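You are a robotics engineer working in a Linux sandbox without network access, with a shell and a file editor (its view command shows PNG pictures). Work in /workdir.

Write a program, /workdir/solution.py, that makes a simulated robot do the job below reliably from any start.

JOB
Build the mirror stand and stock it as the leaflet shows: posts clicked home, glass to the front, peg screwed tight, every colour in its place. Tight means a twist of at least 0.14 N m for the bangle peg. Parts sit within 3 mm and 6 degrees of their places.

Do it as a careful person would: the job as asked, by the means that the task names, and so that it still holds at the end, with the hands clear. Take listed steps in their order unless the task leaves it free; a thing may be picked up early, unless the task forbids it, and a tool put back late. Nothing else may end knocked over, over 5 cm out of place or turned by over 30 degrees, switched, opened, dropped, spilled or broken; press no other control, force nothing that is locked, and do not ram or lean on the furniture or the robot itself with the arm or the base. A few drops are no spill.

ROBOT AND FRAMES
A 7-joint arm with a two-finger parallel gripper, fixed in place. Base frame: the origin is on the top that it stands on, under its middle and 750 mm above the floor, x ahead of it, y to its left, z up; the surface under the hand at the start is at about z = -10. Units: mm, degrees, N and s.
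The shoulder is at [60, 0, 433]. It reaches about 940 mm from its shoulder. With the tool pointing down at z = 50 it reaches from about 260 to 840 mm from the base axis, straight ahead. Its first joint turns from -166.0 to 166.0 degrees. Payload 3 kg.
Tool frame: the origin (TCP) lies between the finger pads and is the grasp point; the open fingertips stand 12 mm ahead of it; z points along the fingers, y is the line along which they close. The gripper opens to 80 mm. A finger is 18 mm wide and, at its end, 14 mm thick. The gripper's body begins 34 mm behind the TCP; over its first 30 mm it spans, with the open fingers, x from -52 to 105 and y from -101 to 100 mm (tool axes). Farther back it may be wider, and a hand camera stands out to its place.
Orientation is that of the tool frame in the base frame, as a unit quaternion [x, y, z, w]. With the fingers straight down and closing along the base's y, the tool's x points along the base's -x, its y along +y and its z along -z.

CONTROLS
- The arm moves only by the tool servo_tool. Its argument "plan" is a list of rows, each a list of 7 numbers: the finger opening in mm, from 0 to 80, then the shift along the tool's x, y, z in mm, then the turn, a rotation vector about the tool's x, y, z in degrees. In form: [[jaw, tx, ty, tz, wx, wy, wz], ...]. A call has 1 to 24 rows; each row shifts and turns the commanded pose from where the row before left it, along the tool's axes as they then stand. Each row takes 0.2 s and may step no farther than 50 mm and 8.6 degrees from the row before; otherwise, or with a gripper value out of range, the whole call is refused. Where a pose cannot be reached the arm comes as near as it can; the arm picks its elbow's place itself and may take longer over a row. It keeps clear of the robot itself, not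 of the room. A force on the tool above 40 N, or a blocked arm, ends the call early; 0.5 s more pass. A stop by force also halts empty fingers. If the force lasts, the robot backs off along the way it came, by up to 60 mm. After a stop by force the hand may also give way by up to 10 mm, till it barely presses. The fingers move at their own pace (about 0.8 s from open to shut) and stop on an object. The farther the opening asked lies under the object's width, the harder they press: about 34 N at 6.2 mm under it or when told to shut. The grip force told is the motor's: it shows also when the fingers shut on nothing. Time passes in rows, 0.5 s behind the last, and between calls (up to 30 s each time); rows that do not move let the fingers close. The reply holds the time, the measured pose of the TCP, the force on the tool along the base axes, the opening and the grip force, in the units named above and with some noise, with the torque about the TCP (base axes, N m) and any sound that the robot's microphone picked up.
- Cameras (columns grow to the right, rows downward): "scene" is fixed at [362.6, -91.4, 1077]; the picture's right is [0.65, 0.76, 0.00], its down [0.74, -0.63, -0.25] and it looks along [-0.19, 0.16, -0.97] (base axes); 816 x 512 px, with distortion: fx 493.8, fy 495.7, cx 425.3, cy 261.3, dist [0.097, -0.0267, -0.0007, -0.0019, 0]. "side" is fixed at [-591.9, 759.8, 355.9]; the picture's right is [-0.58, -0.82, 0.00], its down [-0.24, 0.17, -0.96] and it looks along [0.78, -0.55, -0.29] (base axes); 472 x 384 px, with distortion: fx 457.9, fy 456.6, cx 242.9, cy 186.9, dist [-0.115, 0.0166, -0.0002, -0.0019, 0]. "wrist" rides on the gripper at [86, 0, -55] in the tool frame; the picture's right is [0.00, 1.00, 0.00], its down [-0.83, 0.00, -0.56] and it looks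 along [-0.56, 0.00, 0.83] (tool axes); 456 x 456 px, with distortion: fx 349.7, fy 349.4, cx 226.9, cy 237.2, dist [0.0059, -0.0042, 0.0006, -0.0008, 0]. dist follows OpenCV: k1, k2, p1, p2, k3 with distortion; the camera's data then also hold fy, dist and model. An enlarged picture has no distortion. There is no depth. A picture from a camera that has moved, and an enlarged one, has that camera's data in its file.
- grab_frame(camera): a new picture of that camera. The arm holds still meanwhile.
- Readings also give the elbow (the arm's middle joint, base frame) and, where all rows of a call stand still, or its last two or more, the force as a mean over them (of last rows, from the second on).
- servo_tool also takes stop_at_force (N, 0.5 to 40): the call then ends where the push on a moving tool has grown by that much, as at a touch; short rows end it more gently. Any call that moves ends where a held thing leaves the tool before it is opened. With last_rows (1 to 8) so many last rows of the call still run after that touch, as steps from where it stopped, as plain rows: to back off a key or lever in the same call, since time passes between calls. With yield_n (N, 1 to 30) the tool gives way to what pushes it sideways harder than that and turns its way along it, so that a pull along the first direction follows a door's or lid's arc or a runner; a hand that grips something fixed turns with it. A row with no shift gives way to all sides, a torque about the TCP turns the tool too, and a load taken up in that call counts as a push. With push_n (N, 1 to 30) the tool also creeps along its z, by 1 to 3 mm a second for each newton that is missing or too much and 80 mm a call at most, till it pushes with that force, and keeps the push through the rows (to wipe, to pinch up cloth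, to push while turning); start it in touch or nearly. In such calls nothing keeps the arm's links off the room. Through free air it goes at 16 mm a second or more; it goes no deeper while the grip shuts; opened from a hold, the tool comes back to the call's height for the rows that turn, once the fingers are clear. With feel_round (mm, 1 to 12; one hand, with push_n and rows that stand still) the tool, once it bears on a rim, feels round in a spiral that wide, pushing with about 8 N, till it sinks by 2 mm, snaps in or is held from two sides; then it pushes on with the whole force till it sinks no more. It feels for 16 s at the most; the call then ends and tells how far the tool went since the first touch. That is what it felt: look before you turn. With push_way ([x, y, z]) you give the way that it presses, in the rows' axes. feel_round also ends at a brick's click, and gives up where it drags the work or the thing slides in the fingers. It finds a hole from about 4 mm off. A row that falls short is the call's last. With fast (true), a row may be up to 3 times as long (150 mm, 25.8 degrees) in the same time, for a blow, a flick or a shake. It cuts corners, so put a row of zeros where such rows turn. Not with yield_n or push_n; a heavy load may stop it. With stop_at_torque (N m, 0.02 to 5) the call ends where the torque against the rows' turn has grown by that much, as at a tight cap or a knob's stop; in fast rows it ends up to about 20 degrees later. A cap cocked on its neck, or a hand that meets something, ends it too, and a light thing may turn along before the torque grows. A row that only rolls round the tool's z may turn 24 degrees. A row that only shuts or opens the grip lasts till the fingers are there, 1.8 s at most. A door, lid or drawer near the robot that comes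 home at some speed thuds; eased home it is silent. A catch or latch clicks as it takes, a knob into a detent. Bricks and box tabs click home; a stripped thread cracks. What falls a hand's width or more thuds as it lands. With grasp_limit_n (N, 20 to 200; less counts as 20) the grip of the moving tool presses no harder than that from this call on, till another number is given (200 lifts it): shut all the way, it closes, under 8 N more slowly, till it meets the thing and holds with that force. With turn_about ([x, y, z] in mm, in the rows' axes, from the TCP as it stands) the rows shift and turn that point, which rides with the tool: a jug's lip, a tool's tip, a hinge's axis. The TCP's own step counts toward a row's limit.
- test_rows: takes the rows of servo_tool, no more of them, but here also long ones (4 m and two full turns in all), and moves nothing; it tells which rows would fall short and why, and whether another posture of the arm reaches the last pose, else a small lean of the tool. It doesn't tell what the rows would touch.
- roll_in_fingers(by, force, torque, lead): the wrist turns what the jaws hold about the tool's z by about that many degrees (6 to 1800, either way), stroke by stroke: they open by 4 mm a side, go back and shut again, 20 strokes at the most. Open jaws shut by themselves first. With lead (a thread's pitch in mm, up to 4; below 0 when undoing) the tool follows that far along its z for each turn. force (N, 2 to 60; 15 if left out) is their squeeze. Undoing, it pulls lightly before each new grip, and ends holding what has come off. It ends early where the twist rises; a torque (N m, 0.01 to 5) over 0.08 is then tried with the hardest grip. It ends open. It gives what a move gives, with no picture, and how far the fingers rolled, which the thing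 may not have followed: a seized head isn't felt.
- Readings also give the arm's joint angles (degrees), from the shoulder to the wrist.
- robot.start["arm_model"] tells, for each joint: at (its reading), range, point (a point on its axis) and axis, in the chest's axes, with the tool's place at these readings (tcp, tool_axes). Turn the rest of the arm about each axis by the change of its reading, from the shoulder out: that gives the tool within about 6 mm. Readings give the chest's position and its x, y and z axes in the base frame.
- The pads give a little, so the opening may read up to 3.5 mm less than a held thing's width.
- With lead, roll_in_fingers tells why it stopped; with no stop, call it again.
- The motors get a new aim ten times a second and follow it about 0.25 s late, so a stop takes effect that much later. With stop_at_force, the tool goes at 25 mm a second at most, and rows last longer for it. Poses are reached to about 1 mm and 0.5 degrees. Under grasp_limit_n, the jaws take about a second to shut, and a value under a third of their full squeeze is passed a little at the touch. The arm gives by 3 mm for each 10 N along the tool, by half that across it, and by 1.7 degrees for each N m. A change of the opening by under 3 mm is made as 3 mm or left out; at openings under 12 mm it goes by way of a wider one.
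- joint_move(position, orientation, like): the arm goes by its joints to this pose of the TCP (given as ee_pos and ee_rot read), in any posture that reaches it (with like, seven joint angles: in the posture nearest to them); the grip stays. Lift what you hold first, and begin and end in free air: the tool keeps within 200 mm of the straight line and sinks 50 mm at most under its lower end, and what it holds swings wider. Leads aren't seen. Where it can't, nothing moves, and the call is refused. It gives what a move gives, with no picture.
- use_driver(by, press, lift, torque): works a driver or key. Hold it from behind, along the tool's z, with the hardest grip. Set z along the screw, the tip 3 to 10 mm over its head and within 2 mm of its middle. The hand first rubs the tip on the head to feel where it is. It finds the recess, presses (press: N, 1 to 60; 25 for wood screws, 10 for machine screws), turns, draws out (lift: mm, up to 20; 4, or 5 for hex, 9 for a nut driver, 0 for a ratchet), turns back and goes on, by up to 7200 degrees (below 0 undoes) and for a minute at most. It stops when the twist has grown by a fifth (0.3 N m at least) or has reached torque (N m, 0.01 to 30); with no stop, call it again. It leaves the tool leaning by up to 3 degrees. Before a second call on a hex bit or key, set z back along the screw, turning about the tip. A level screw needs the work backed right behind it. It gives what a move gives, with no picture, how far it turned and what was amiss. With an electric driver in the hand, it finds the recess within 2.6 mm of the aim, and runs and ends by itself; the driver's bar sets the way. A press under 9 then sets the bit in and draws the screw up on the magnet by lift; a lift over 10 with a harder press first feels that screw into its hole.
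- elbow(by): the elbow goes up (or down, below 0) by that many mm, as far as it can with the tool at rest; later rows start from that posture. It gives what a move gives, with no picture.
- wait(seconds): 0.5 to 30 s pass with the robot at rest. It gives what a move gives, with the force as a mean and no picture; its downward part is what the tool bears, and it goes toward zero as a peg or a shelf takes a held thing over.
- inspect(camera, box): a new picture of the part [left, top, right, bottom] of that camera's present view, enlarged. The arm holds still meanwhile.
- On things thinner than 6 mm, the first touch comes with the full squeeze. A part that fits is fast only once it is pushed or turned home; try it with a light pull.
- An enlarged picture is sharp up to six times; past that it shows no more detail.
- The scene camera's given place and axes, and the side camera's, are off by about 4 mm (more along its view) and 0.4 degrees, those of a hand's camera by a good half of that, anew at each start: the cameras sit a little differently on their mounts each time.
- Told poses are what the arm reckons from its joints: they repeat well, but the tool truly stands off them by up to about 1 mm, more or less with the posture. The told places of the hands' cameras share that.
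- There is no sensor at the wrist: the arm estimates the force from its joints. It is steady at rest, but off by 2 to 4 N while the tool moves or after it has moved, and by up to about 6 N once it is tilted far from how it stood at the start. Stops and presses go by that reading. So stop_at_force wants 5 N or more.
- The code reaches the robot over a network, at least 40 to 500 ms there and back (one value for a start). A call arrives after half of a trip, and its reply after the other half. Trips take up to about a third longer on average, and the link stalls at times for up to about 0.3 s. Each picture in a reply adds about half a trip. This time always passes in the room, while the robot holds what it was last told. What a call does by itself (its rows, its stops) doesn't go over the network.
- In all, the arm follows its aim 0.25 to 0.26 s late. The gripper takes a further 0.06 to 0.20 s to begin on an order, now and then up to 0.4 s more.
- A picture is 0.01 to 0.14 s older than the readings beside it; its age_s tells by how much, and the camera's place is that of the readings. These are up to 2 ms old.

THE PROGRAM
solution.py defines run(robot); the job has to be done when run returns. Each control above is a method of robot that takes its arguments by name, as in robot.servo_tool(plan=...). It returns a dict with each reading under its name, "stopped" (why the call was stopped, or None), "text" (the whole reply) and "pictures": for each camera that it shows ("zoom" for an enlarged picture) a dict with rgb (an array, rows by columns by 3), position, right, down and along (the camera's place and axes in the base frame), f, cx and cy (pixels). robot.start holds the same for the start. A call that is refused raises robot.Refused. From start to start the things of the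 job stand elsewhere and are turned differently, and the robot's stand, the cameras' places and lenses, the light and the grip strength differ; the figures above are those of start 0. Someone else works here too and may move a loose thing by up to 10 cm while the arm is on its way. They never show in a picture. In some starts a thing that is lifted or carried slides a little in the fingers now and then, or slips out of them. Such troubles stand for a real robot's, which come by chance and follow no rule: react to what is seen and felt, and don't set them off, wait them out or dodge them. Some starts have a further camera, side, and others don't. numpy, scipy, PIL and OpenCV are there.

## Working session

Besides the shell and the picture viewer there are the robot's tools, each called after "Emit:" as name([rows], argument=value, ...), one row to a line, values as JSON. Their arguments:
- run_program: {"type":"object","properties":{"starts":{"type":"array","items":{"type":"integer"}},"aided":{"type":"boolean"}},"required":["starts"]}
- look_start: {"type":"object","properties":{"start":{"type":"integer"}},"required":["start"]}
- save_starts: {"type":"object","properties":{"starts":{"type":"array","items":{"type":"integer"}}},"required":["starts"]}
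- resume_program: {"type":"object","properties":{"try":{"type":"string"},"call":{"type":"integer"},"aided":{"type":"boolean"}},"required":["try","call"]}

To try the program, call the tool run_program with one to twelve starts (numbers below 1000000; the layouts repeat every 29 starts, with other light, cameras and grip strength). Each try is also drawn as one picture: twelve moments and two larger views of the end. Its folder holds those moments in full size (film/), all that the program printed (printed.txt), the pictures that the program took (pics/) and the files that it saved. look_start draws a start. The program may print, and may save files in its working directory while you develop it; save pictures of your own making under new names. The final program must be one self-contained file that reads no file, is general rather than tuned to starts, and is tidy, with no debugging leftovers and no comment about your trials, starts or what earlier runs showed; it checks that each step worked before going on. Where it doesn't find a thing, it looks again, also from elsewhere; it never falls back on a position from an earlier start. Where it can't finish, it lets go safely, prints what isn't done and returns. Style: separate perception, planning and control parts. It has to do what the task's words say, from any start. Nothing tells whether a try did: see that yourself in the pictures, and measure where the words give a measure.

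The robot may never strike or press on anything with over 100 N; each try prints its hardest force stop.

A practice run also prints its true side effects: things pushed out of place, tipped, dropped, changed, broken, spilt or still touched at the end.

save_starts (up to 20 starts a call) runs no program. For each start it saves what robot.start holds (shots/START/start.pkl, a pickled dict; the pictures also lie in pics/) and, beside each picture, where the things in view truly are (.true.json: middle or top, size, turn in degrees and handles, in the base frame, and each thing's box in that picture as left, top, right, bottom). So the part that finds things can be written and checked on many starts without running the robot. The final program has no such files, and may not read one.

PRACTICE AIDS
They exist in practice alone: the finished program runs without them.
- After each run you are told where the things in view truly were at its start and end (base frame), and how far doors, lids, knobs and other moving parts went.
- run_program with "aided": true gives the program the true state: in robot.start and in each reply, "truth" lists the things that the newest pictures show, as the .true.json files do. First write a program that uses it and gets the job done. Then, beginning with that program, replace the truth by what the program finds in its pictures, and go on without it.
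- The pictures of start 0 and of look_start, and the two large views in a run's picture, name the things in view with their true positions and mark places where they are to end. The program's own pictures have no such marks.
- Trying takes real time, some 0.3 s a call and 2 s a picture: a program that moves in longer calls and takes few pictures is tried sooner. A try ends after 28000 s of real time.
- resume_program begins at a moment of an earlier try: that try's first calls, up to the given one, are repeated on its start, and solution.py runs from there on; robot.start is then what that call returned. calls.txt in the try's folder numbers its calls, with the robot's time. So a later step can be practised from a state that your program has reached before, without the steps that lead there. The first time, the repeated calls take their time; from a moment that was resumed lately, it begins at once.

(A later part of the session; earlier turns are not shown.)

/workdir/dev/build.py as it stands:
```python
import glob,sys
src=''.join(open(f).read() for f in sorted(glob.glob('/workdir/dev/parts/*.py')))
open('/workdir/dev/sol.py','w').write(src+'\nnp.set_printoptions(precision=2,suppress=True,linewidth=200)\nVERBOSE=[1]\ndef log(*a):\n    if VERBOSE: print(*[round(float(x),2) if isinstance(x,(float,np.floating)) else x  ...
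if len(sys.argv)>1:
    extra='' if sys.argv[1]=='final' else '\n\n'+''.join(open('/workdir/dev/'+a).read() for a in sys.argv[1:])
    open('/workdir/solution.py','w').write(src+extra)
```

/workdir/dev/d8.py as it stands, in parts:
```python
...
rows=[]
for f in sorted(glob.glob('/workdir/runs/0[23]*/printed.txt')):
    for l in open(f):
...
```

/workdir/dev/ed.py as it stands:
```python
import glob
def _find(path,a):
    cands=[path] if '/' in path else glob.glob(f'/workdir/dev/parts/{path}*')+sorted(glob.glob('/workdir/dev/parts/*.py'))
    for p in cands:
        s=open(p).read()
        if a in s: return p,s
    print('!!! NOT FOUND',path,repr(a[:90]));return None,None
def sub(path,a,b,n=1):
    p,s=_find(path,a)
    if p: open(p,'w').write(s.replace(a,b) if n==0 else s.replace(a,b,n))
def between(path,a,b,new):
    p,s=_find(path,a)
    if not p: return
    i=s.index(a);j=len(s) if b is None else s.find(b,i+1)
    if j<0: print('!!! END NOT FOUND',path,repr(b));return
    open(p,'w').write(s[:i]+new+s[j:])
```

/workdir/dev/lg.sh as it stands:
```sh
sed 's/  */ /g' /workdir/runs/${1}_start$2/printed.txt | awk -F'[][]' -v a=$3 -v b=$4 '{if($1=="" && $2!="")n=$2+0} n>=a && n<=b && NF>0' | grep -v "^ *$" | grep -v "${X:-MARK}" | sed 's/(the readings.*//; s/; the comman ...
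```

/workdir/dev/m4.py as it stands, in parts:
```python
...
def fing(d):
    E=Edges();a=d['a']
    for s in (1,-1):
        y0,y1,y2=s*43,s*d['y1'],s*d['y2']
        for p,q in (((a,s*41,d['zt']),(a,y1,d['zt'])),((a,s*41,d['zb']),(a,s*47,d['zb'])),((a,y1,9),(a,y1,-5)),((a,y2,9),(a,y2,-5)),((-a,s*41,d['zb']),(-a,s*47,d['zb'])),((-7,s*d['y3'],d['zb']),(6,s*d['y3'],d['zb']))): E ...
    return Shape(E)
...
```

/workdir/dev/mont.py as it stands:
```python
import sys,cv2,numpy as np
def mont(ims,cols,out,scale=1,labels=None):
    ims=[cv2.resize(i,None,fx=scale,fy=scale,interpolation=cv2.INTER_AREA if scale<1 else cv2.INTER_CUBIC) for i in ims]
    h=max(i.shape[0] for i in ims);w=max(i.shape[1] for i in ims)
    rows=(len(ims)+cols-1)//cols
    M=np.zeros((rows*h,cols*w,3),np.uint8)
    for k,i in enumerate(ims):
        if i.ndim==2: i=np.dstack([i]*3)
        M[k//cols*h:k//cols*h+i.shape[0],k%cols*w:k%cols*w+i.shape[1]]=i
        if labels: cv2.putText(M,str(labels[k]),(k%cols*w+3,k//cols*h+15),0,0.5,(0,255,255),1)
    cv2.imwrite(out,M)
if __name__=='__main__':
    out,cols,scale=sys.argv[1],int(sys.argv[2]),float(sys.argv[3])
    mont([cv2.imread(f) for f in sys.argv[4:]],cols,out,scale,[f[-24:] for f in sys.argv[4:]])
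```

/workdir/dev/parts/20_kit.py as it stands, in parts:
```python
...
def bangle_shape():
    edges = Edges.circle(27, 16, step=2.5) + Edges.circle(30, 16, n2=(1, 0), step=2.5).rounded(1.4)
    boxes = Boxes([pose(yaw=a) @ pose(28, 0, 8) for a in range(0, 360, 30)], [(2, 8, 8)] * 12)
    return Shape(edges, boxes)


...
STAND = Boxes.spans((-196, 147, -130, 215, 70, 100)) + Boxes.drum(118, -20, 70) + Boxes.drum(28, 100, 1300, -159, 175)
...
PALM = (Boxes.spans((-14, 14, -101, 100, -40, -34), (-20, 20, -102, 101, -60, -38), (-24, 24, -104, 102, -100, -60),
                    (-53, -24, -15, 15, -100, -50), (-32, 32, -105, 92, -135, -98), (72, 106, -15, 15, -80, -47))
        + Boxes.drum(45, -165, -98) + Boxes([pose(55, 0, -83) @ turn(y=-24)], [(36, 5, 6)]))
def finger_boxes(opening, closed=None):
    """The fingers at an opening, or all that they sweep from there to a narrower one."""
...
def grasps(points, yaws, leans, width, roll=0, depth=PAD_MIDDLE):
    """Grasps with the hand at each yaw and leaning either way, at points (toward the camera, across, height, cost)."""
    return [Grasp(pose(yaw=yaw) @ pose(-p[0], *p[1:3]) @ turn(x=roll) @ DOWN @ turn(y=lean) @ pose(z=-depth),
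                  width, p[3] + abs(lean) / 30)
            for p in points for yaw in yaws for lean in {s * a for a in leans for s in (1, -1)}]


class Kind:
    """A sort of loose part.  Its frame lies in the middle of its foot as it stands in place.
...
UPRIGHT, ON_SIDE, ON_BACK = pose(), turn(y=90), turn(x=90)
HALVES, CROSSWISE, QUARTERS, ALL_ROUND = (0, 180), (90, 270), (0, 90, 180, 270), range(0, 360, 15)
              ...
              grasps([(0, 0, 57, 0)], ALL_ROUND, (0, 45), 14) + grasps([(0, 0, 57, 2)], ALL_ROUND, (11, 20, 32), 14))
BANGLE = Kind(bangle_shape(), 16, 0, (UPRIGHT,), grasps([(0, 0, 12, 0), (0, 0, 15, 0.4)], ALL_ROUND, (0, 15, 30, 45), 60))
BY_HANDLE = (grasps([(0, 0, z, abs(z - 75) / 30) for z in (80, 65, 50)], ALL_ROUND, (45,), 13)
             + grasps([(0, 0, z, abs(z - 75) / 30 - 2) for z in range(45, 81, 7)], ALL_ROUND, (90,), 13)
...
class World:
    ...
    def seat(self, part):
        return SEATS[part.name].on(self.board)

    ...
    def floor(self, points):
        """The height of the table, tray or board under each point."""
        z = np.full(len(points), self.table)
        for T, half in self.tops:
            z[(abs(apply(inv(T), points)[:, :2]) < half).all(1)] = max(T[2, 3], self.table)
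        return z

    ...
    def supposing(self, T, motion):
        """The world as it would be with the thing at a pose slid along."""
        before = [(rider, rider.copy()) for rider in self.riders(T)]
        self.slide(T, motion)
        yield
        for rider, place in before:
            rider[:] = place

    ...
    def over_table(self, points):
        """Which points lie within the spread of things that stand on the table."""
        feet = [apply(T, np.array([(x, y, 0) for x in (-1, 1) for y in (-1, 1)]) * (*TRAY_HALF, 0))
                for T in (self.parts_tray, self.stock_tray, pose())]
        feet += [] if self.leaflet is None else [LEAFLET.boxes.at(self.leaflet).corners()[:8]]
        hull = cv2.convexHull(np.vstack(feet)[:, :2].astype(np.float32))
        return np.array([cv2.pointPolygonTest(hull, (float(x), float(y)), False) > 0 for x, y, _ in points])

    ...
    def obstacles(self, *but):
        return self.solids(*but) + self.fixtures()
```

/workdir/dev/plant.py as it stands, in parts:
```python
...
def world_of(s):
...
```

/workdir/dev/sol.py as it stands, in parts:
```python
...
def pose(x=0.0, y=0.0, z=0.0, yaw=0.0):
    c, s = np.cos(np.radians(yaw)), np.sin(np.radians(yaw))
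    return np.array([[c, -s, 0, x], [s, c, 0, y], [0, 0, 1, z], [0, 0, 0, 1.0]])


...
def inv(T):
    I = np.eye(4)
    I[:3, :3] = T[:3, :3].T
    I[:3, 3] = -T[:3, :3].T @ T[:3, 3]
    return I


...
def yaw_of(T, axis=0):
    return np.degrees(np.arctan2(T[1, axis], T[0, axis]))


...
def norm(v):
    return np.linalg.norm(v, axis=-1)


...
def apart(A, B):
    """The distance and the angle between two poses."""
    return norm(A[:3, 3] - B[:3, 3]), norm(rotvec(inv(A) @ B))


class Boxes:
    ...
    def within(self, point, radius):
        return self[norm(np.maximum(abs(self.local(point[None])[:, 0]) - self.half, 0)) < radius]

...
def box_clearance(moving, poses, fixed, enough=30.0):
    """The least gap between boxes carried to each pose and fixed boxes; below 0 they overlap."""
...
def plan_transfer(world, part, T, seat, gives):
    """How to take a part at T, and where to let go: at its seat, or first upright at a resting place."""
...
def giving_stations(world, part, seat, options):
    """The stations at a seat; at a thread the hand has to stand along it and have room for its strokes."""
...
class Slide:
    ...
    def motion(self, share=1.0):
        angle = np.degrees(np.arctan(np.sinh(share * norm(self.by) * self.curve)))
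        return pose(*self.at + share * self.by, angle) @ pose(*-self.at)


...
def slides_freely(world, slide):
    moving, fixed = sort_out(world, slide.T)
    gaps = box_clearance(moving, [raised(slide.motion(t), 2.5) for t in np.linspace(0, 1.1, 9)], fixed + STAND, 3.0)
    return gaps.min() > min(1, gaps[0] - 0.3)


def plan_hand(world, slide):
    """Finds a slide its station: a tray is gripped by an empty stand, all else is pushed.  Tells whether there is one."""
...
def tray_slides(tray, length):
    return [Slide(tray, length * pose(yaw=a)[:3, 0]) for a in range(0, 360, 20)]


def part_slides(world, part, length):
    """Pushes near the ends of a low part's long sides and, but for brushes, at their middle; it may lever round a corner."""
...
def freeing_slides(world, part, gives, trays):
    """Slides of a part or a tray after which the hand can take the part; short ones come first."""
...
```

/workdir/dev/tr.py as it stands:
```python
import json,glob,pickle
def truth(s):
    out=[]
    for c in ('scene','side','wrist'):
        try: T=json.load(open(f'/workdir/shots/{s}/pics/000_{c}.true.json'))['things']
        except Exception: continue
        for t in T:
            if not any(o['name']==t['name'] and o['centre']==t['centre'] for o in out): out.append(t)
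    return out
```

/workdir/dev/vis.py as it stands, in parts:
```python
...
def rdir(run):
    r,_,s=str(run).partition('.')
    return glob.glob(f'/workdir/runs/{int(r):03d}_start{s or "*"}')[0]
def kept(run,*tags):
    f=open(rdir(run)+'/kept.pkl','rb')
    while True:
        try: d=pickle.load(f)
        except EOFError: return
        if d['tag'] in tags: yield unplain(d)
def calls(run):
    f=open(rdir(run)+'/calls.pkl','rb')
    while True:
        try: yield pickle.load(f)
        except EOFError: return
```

```bash
cd /workdir/dev && python3 - <<'EOF'
from ed import *
sub('20','BANGLE = Kind(bangle_shape(), 16, 0, (UPRIGHT,), grasps([(0, 0, 12, 0), (0, 0, 15, 0.4)], ALL_ROUND, (0, 15, 30, 45), 60))','''BANGLE = Kind(bangle_shape(), 16, 0, (UPRIGHT,),
              grasps([(0, 0, 12, 0), (0, 0, 15, 0.4), (0, 0, 20, 3)], ALL_ROUND, (0, 15, 30, 45), 60))''')
EOF
python3 build.py; cat d4.py; python3 d4.py 38.20:bangle 38.25:black 38.28:black 38.35:rail 38.36:first | cut -c1-250
```

```text
from vis import *
import sys
np.set_printoptions(precision=1,suppress=True,linewidth=200)
for a in sys.argv[1:]:
    r,n=a.split(':')
    W=list(kept(r,'mark'))[-1]['world']
    p=[p for k,p in W.parts.items() if n in k][0]
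    gives=giving_stations(W,p,W.seat(p),p.kind.grasps)
    takes=stations(W,p,present_seat(W,p,p.T),p.kind.grasps,True)
    print(a,'board',W.board[:3,3],yaw_of(W.board),'room',W.room[:3,3],'dist',norm((W.board[:3,3]-SHOULDER)[:2]),'part',p.T[:3,3],p.T[:3,2],'takes',len(takes),'gives',len(gives))
    for d in (5,10,15,20,25):
        with W.supposing(W.board,pose(*W.board[:3,1]*d)):
            g=giving_stations(W,p,W.seat(p),p.kind.grasps);print('   ',d,len(g),min([s.cost for s in g],default=0),plan_transfer(W,p,p.T,None,g)[0][0])
38.20:bangle board [297.5 159.4  18.2] -51.267660861452256 room [280.3 144.7  18.2] dist 286.03407032344546 part [356.2  46.3  19.7] [-0.  0.  1.] takes 62 gives 11
    5 11 3.6324056580296333 3.945552056800013
    10 11 3.5187408482325595 3.7182224372058634
    15 11 3.4408736670664406 3.5624880748736243
    20 11 3.399846920653374 3.48043458204749
    25 11 3.393977169314557 3.4686950793698554
38.25:black board [225.8 249.   21.6] -44.68905627964996 room [214.4 234.1  21.6] dist 299.17038915490093 part [524.4 211.1   4.8] [-1.  -0.1  0.1] takes 0 gives 63
    5 61 0.06000132756951248 inf
    10 63 0.06000132756281893 inf
    15 62 0.060001327556569915 inf
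    20 64 0.06000132755077705 inf
    25 57 0.06000132754543605 inf
38.28:black board [276.6 252.8  18.5] -45.67920817338747 room [254.5 229.4  18.5] dist 332.9118358772942 part [532.5  33.7   8.2] [-0.6  0.8  0.1] takes 0 gives 73
    5 72 0.06000047055902127 inf
    10 71 0.0600004705575153 inf
    15 70 0.06000047055616388 inf
    20 65 0.060000470554952265 inf
    25 65 0.06000047055386636 inf
38.35:rail board [341.6  75.   20.9] -87.86007454824653 room [311.   73.8  20.9] dist 291.4123788678015 part [ 95.2 250.2  -1.3] [ 0. -0.  1.] takes 0 gives 162
    5 162 0.24893112369172854 inf
    10 161 0.24286115480041678 inf
    15 161 0.2381823926158009 inf
    20 162 0.23467026001202546 inf
    25 162 0.23122658888174125 inf
38.36:first board [276.1 227.   12.8] -46.50928815769617 room [253.3 204.6  12.8] dist 313.3810466390632 part [ 32.4 424.6   8.9] [ 1.  -0.3  0. ] takes 0 gives 48
    5 47 0.0600004818952696 inf
    10 47 0.06000048189515996 inf
    15 47 0.06000048189506153 inf
    20 46 0.06000048189497316 inf
    25 46 0.06000048189489379 inf
```

```bash
cd /workdir/dev && cat top.py; ls ../runs/038_start25/film | tail -4
```

```text
from plant import *
def top(W,extra=(),s=.62,x0=-220,x1=700,y0=-620,y1=620):
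    im=np.full((int((x1-x0)*s),int((y1-y0)*s),3),255,np.uint8)
    def dr(B,c):
        for k in range(len(B.T)):
            P=Boxes(B.T[k:k+1],B.half[k:k+1]).corners()
            uv=np.column_stack([(y1-P[:,1])*s,(x1-P[:,0])*s]).astype(np.float32)
            cv2.polylines(im,[cv2.convexHull((uv*16).astype(np.int32))],True,c,1,cv2.LINE_AA,4)
    dr(W.fixtures(),(150,150,150));dr(STAND,(0,0,0));dr(W.solids(),(255,0,0))
    for B in extra: dr(B,(0,0,255))
    return im
if __name__=='__main__':
    ims=[];lab=[]
    for a in sys.argv[1:]:
        s,n=a.split(':');W=world_of(s);p=[p for p in W.parts.values() if n in p.name][0];c=p.middle
        ims.append(top(W,[p.kind.shape.boxes.at(p.T)],.62,c[0]-260,c[0]+260,c[1]-260,c[1]+260));lab.append(f'{a} table {W.table:.0f}')
    mont(ims,4,'/tmp/a.png',1,lab)
08_686s.png
09_803s.png
10_938s.png
11_1058s.png
```

```bash
cd /workdir/dev && sed -i "s/W=world_of(s);p=/W=list(kept(s,'mark'))[-1]['world'] if '.' in s else world_of(s);p=/; s/\],.62,c\[0\]-260/],.78,c[0]-260/" top.py && python3 top.py 38.25:black 38.28:black 38.35:rail 38.36:first
```

```text
(no output)
```

View /tmp/a.png

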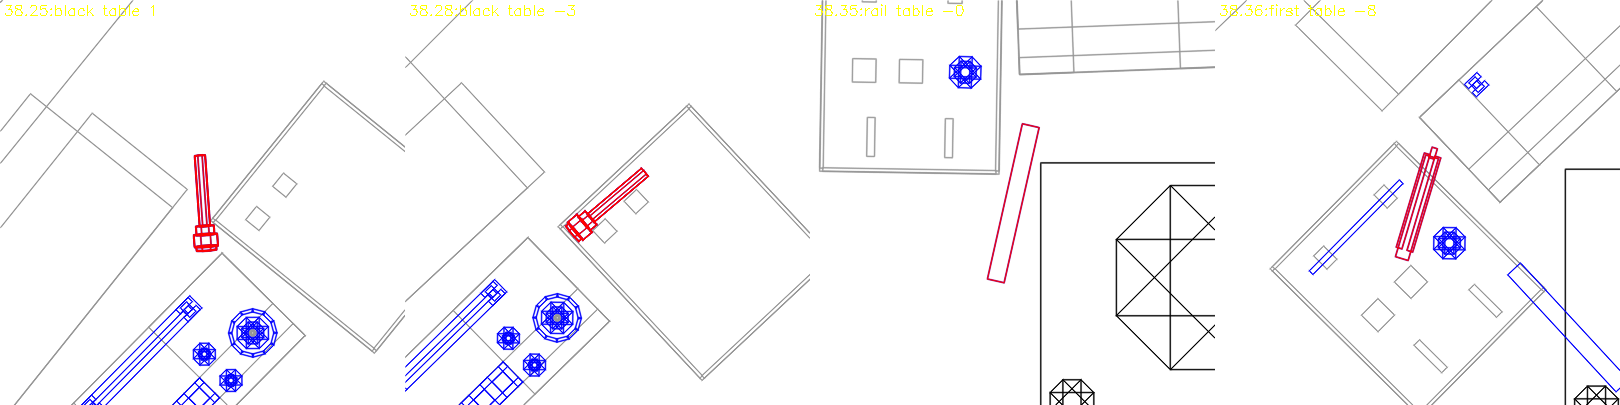

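```bash
cd /workdir/dev && cat > d11.py <<'EOF'
from plant import *
np.set_printoptions(precision=1,suppress=True,linewidth=200)
for a in sys.argv[1:]:
    r,n=a.split(':')
    W=list(kept(r,'mark'))[-1]['world'] if '.' in r else world_of(r)
    p=[p for k,p in W.parts.items() if n in k][0]
    ob=(W.obstacles(p)+STAND).within(p.middle,400)
    G=np.array(p.kind.grasps);tools=np.array([p.T@g.T for g in G]);k=(tools[:,2,2]<.15)&(abs(tools[:,2,1])<.4);G,tools=G[k],tools[k]
    palm=box_clearance(PALM,tools,ob,30.);fing=np.array([box_clearance(finger_boxes(max(14,g.width+5.6),g.width),t,ob,10.)[0] for g,t in zip(G,tools)])
    print(a,'leaflet',(inv(W.room)@W.leaflet)[:3,3],yaw_of(inv(W.room)@W.leaflet),'part z',p.T[2,3]-W.floor(p.T[None,:3,3]),p.T[2,2])
    for i in np.argsort(-np.minimum(palm-2,(fing-.5)*4))[:7]: print('  ',G[i].T[2,3].round(),'lean',round(G[i].lean),'roll',round(np.degrees(tools[i,2,1])),'palm %.1f fing %.1f'%(palm[i],fing[i]))
EOF
python3 d11.py 38.25:black 25:black 38.28:black
```

```text
38.25:black leaflet [  1.2 161.5 -21. ] 0.40981002358979596 part z [4.2] 0.09629361002428362
   13.0 lean 130 roll 0 palm 6.2 fing 0.8
   3.0 lean 130 roll 0 palm 10.1 fing -0.1
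   7.0 lean 110 roll 0 palm -0.6 fing -0.3
   7.0 lean 110 roll 0 palm -1.0 fing -0.3
   28.0 lean 130 roll 0 palm -4.8 fing 0.9
   28.0 lean 130 roll 0 palm -5.5 fing 0.9
   17.0 lean 110 roll 0 palm -7.6 fing 0.7
25:black leaflet [-30. 165. -21.] -3.1146232033996963e-16 part z [5.6] 0.08715574274765814
   28.0 lean 130 roll 0 palm 10.4 fing 3.4
   13.0 lean 130 roll 0 palm 13.0 fing 2.1
   3.0 lean 130 roll 0 palm 12.2 fing 1.2
   7.0 lean 110 roll 0 palm 6.2 fing 1.0
   7.0 lean 110 roll 0 palm 6.2 fing 1.0
   17.0 lean 110 roll 0 palm -0.7 fing 1.9
   17.0 lean 110 roll 0 palm -3.3 fing 1.9
38.28:black leaflet [ 34.7 157.  -21. ] -2.139462700054919 part z [4.7] 0.09462561934396331
   111.0 lean 90 roll 0 palm 13.3 fing 0.3
   111.0 lean 90 roll 0 palm 14.2 fing 0.3
   112.0 lean 60 roll 0 palm 7.0 fing 0.3
   112.0 lean 60 roll 0 palm -4.4 fing 0.3
   3.0 lean 130 roll 0 palm 9.6 fing -2.1
   7.0 lean 110 roll 0 palm 9.3 fing -2.2
   7.0 lean 110 roll 0 palm 23.9 fing -2.2
```

```bash
cd /workdir/dev && cat > s1.py <<'EOF'
from vis import *
import sys,re
np.set_printoptions(precision=0,suppress=True,linewidth=200)
for run in sys.argv[1:]:
    txt=open(rdir(run)+'/printed.txt').read()
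    C=[c for c in calls(run) if 'ee_pos' in c[3]]
    names=re.findall(r'The (.*) has slipped',txt);i=0
    for k,(n,c,a,r) in enumerate(C):
        if 'left the tool' in str(r['stopped']) and i<len(names):
            name=names[i].replace('first','grooved').replace('second','grooved');i+=1
            j=k-1
            while C[j][2].get('plan',[[0]])[0][0]==0: j-=1
            o=np.array(C[j][3]['ee_pos']);p=np.array(r['ee_pos'])
            t=next((min(ts,key=lambda t:norm((np.array(t['centre'])-p)[:2])) for x in C[k+1:] if (ts:=[t for t in x[3].get('truth') or [] if t['name']==name]) and x[1]=='inspect'),None)
            print(run,n,name[:10],f"t={r['clock']-C[j+1][3]['clock']:.1f}",'moved',p-o,'landed',None if t is None else (np.array(t['centre'])-o*(1,1,0),t['tilt']))
EOF
python3 s1.py 27.1 30.0 30.36 32.20 38.20 38.36 38.4
```

```text
27.1 63 grooved po t=1.8 moved [ 0. -0. 42.] landed None
30.0 182 bangle peg t=4.3 moved [  5.   2. 127.] landed None
30.0 203 bangle peg t=4.9 moved [ 0.  3. 32.] landed None
30.36 393 top rail t=9.7 moved [ 29. 172. 387.] landed None
30.36 722 yellow nai t=5.0 moved [  0.  -0. 143.] landed None
30.36 724 white blus t=6.0 moved [ -3.  -3. 143.] landed None
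32.20 758 white blus t=24.4 moved [-308.  443.  320.] landed None
32.20 918 black powd t=2.8 moved [ -0.   0. 139.] landed None
38.20 250 bangle peg t=10.4 moved [  1.  46. 196.] landed None
38.20 302 bangle peg t=3.7 moved [ -6.  38. 160.] landed None
38.20 838 teal nail  t=7.7 moved [  1.   1. 161.] landed None
38.36 119 grooved po t=3.4 moved [ 58.  -1. 167.] landed None
38.4 343 red lipsti t=6.0 moved [ 5. -0. 95.] landed None
38.4 659 black powd t=2.6 moved [ 0. -0. 25.] landed None
```

```bash
cd /workdir/dev && cat > d12.py <<'EOF'
from plant import *
np.set_printoptions(precision=1,suppress=True,linewidth=200)
r,n=sys.argv[1].split(':')
W=list(kept(r,'mark'))[-1]['world'] if '.' in r else world_of(r)
p=[p for k,p in W.parts.items() if n in k][0]
gives=giving_stations(W,p,W.seat(p),p.kind.grasps)
tray=min(W.parts_tray,W.stock_tray,key=lambda T:apart(T,p.T)[0])
with W.supposing(tray,pose(z=-2000*(len(sys.argv)>2))):
  for L in (30,45,65,85):
    for s in part_slides(W,p,L):
        cs=[]
        for sh in (1,1-12/L):
          with W.supposing(s.T,s.motion(sh)): cs.append(plan_transfer(W,p,p.T,None,gives)[0][0])
        if cs[0]<np.inf: print(L,s.by[:2],s.at,'%.4f'%s.curve,'free',slides_freely(W,s),np.array(cs),'hand',plan_hand(W,s))
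EOF
python3 d12.py 38.35:rail 1; echo; python3 d12.py 35:rail 1; sed -n '/^def box_clearance/,/^def /p' parts/*.py | head -40; cat parts/50_plan.py | sed -n '/^def posture_cost/,$p'
```

```text
30 [29.2 -6.7] [ -4.4 272.9   1.5] 0.0000 free False [7.1 inf] hand True
30 [ 6.7 29.2] [172.4 220.8   1.5] 0.0080 free True [7.6 inf] hand True
45 [ 43.8 -10.1] [ -4.4 272.9   1.5] 0.0000 free False [6.1 6.8] hand True
45 [10.1 43.8] [172.4 220.8   1.5] 0.0080 free True [5.6 6.9] hand True
65 [14.6 63.3] [ 12.6 257.7   1.5] -0.0080 free True [5.7 7.1] hand False
65 [14.6 63.3] [172.4 220.8   1.5] 0.0080 free True [5.6 5.6] hand True
65 [14.6 63.3] [ 92.5 239.3   1.5] 0.0000 free True [6.1 inf] hand False
85 [ 82.8 -19.1] [ -4.4 272.9   1.5] 0.0000 free False [3.9 5.1] hand True
85 [19.1 82.8] [ 12.6 257.7   1.5] -0.0080 free True [3.1 5.7] hand False
85 [19.1 82.8] [172.4 220.8   1.5] 0.0080 free True [5.5 5.6] hand True
85 [19.1 82.8] [ 92.5 239.3   1.5] 0.0000 free True [2.4 3.7] hand False
def box_clearance(moving, poses, fixed, enough=30.0):
    """The least gap between boxes carried to each pose and fixed boxes; below 0 they overlap."""
    poses = np.asarray(poses).reshape(-1, 4, 4)
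    gaps = np.full(len(poses), enough)
    for T, half in zip(moving.T, moving.half):
        A = poses @ T
        near = norm(np.maximum(abs(fixed.local(A[:, :3, 3])) - fixed.half[:, None], 0)) - norm(half) < gaps
        j, i = np.nonzero(near & (gaps > -5))
        Ra = A[i, :3, :3].transpose(0, 2, 1)
        R, t = Ra @ fixed.T[j, :3, :3], (Ra @ (fixed.T[j, :3, 3] - A[i, :3, 3])[..., None])[..., 0]
        other = fixed.half[j]
        gap = np.maximum((abs(t) - half - (abs(R) * other[:, None]).sum(2)).max(1),
                         (abs((t[..., None] * R).sum(1)) - other - (abs(R) * half[:, None]).sum(1)).max(1))
        k = gap < gaps[i]
        axes = unit(np.cross(np.eye(3)[None, :, None], R[k].transpose(0, 2, 1)[:, None]).reshape(-1, 9, 3) + 1e-7)
        across = abs((axes * t[k, None]).sum(2)) - abs(axes) @ half - (abs(axes @ R[k]) * other[k, None]).sum(2)
        np.minimum.at(gaps, i[k], np.maximum(gap[k], across.max(1)))
    return gaps


class Edges:
    """Sample points on a shape's edges.

    A row holds a point, the edge's direction, the normals of its two faces, whether it
    only shows as an outline, and the radius to which it is rounded.
    """

    def __init__(self, rows=()):
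        self.rows = np.asarray(rows, float).reshape(-1, 14)
        self.points = self.rows[:, :3]

    def __add__(self, other):
        return Edges(np.vstack([self.rows, other.rows]))

    def at(self, T):
        rows = self.rows.copy()
        rows[:, :12] = (rows[:, :12].reshape(-1, 3) @ T[:3, :3].T).reshape(-1, 12)
        rows[:, :3] += T[:3, 3]
        return Edges(rows)

def posture_cost(q):
    """Grows as joints near their ends, the arm stretches or the elbow swings out."""
    room = np.minimum(q - JOINT_RANGE[:, 0], JOINT_RANGE[:, 1] - q)
    cost = (ramp(room, np.array([25, 20, 25, 8, 25, 20, 30]), 0) ** 2).sum(-1) * 2.5
    cost += 3 * ramp(q[..., 3] - STRAIGHT_ELBOW, 40, 5) ** 2 + (q[..., 2] / 90) ** 2 + (q[..., 4] / 150) ** 2
    return np.where((room > (3, 3, 3, 0.4, 3, 3, 5)).all(-1), cost, np.inf)


def arm_clearance(q, obstacles):
    """The least gap of the arm's links to the obstacles; gaps within the robot, which it minds itself, count fourfold."""
    q = np.atleast_2d(q)
    F = arm_frames(np.nan_to_num(q))
    links = F[:, ARM_BALLS[:, 0].astype(int)]
    balls = (links[..., :3, :3] @ ARM_BALLS[:, 1:4, None])[..., 0] + links[..., :3, 3]

    def gap(boxes, which):
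        return (boxes.distance(balls[:, which].reshape(-1, 3)).reshape(len(q), -1) - ARM_BALLS[which, 4]).min(1)

    folded = norm(balls[:, :3, None] - balls[:, None, FOREARM]) - ARM_BALLS[:3, 4:] - ARM_BALLS[FOREARM, 4] - 18
    own = np.min([gap(STAND, slice(None)), gap(TRUNK, FOREARM), folded.min((1, 2)),
                  box_clearance(PALM, F[:, 7], STAND + TRUNK, 15.0)], 0)
    least = np.minimum(4 * own, gap(obstacles, FOREARM))
    return np.where(np.isnan(q).any(1), -1.0, least)


def postures(targets, obstacles, least_gap=6.0):
    """The best posture for each tool pose, and its cost (infinite where there is none)."""
    options = all_postures(np.asarray(targets).reshape(-1, 4, 4))
    plain = posture_cost(options)
    order = plain.argsort(1)
    rows = np.arange(len(options))
    best, cost = np.full((len(rows), 7), np.nan), np.full(len(rows), np.inf)
    for rank in (0, 1, 2, 3, 5, 7, 10, 14, 19):
        k = np.flatnonzero(plain[rows, order[:, rank]] + 0.1 < cost)
        if not len(k):
            break
        q = options[k, order[k, rank]]
        gap = arm_clearance(q, obstacles)
        trial = np.where(gap > least_gap, plain[k, order[k, rank]] + 2 * ramp(gap, 45, least_gap) ** 2, np.inf)
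        better = trial < cost[k]
        best[k[better]], cost[k[better]] = q[better], trial[better]
    return best, cost
```

```bash
cd /workdir/dev && cat > d13.py <<'EOF'
from plant import *
np.set_printoptions(precision=1,suppress=True,linewidth=200)
r,n=sys.argv[1].split(':')
W=list(kept(r,'mark'))[-1]['world'] if '.' in r else world_of(r)
p=[p for k,p in W.parts.items() if n in k][0]
gives=giving_stations(W,p,W.seat(p),p.kind.grasps)
print([apart(T,p.T)[0] for T in (W.parts_tray,W.stock_tray)])
tray=min(W.parts_tray,W.stock_tray,key=lambda T:apart(T,p.T)[0])
with W.supposing(tray,pose(z=-2000)):
    wishes=list(itertools.islice(freeing_slides(W,p,gives,[]),6))
    for s in part_slides(W,p,45):
        with W.supposing(s.T,s.motion()): print(s.by,W.over_table([p.middle]))
print([(w.by,w.at) for w in wishes])
for L in (30,45,65):
  for s in tray_slides(tray,L):
    with W.supposing(tray,s.motion(1-8/L)): h=any(slides_freely(W,w) for w in wishes);h2=h and any(freeing_slides(W,p,gives,[]))
    if h: print(L,s.by,h2,slides_freely(W,s),plan_hand(W,s))
print(W.leaflet)
EOF
python3 d13.py 38.35:rail; bash lg.sh 038 35 0 55 | grep -v "view" | cut -c1-120 | head -12
```

```text
[np.float64(218.1066199325624), np.float64(539.1240161694155)]
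[-43.9   9.9   0. ] [ True]
[ -9.9 -43.9   0. ] [ True]
[ -9.9 -43.9   0. ] [ True]
[ -9.9 -43.9   0. ] [ True]
[43.9 -9.9  0. ] [ True]
[ 9.9 43.9  0. ] [ True]
[ 9.9 43.9  0. ] [ True]
[ 9.9 43.9  0. ] [ True]
[]
[[  0.    0.9   0.5 447.9]
 [ -1.    0.    0.  121.2]
 [  0.   -0.5   0.9  -0.1]
 [  0.    0.    0.    1. ]]
[4] layout 0.87
[24] by joints [-23.55 -24.12 81.62 170.44 44.77 26.48 93.45] [-24. -24.7 82.1 170.3 45.3 27.1 93. ]
[27] calibration [ 1.36 1.72 -1.57 -0. 0.11 0.03 0. 0.01 0.02 -0.06 -0.08 0.01 0.01 -3.59 6.15 4.91 0.87] 0.15
[27] board [311.02 73.81 20.91] -87.13
[29] by joints [ 15.01 -28.31 6.57 161.39 -6.7 45.68 85.47] [ 13.8 -28.5 7.8 161.5 -5.7 45.5 84.6]
[30] leaflet 0.77
[39] tray 0.67
[48] tray 0.6
[48] spot first post 0.86 [264.25 381.78 79.65 -0. -0.01 1. ]
[48] spot second post 0.81 [265.37 441.58 79.75 -0. -0. 1. ]
[48] spot mirror 0.75 [363.96 379.76 67.32 0. -0. 1. ]
[48] spot top rail 0.87 [ 95.24 250.22 4.72 0. -0. 1. ]
```

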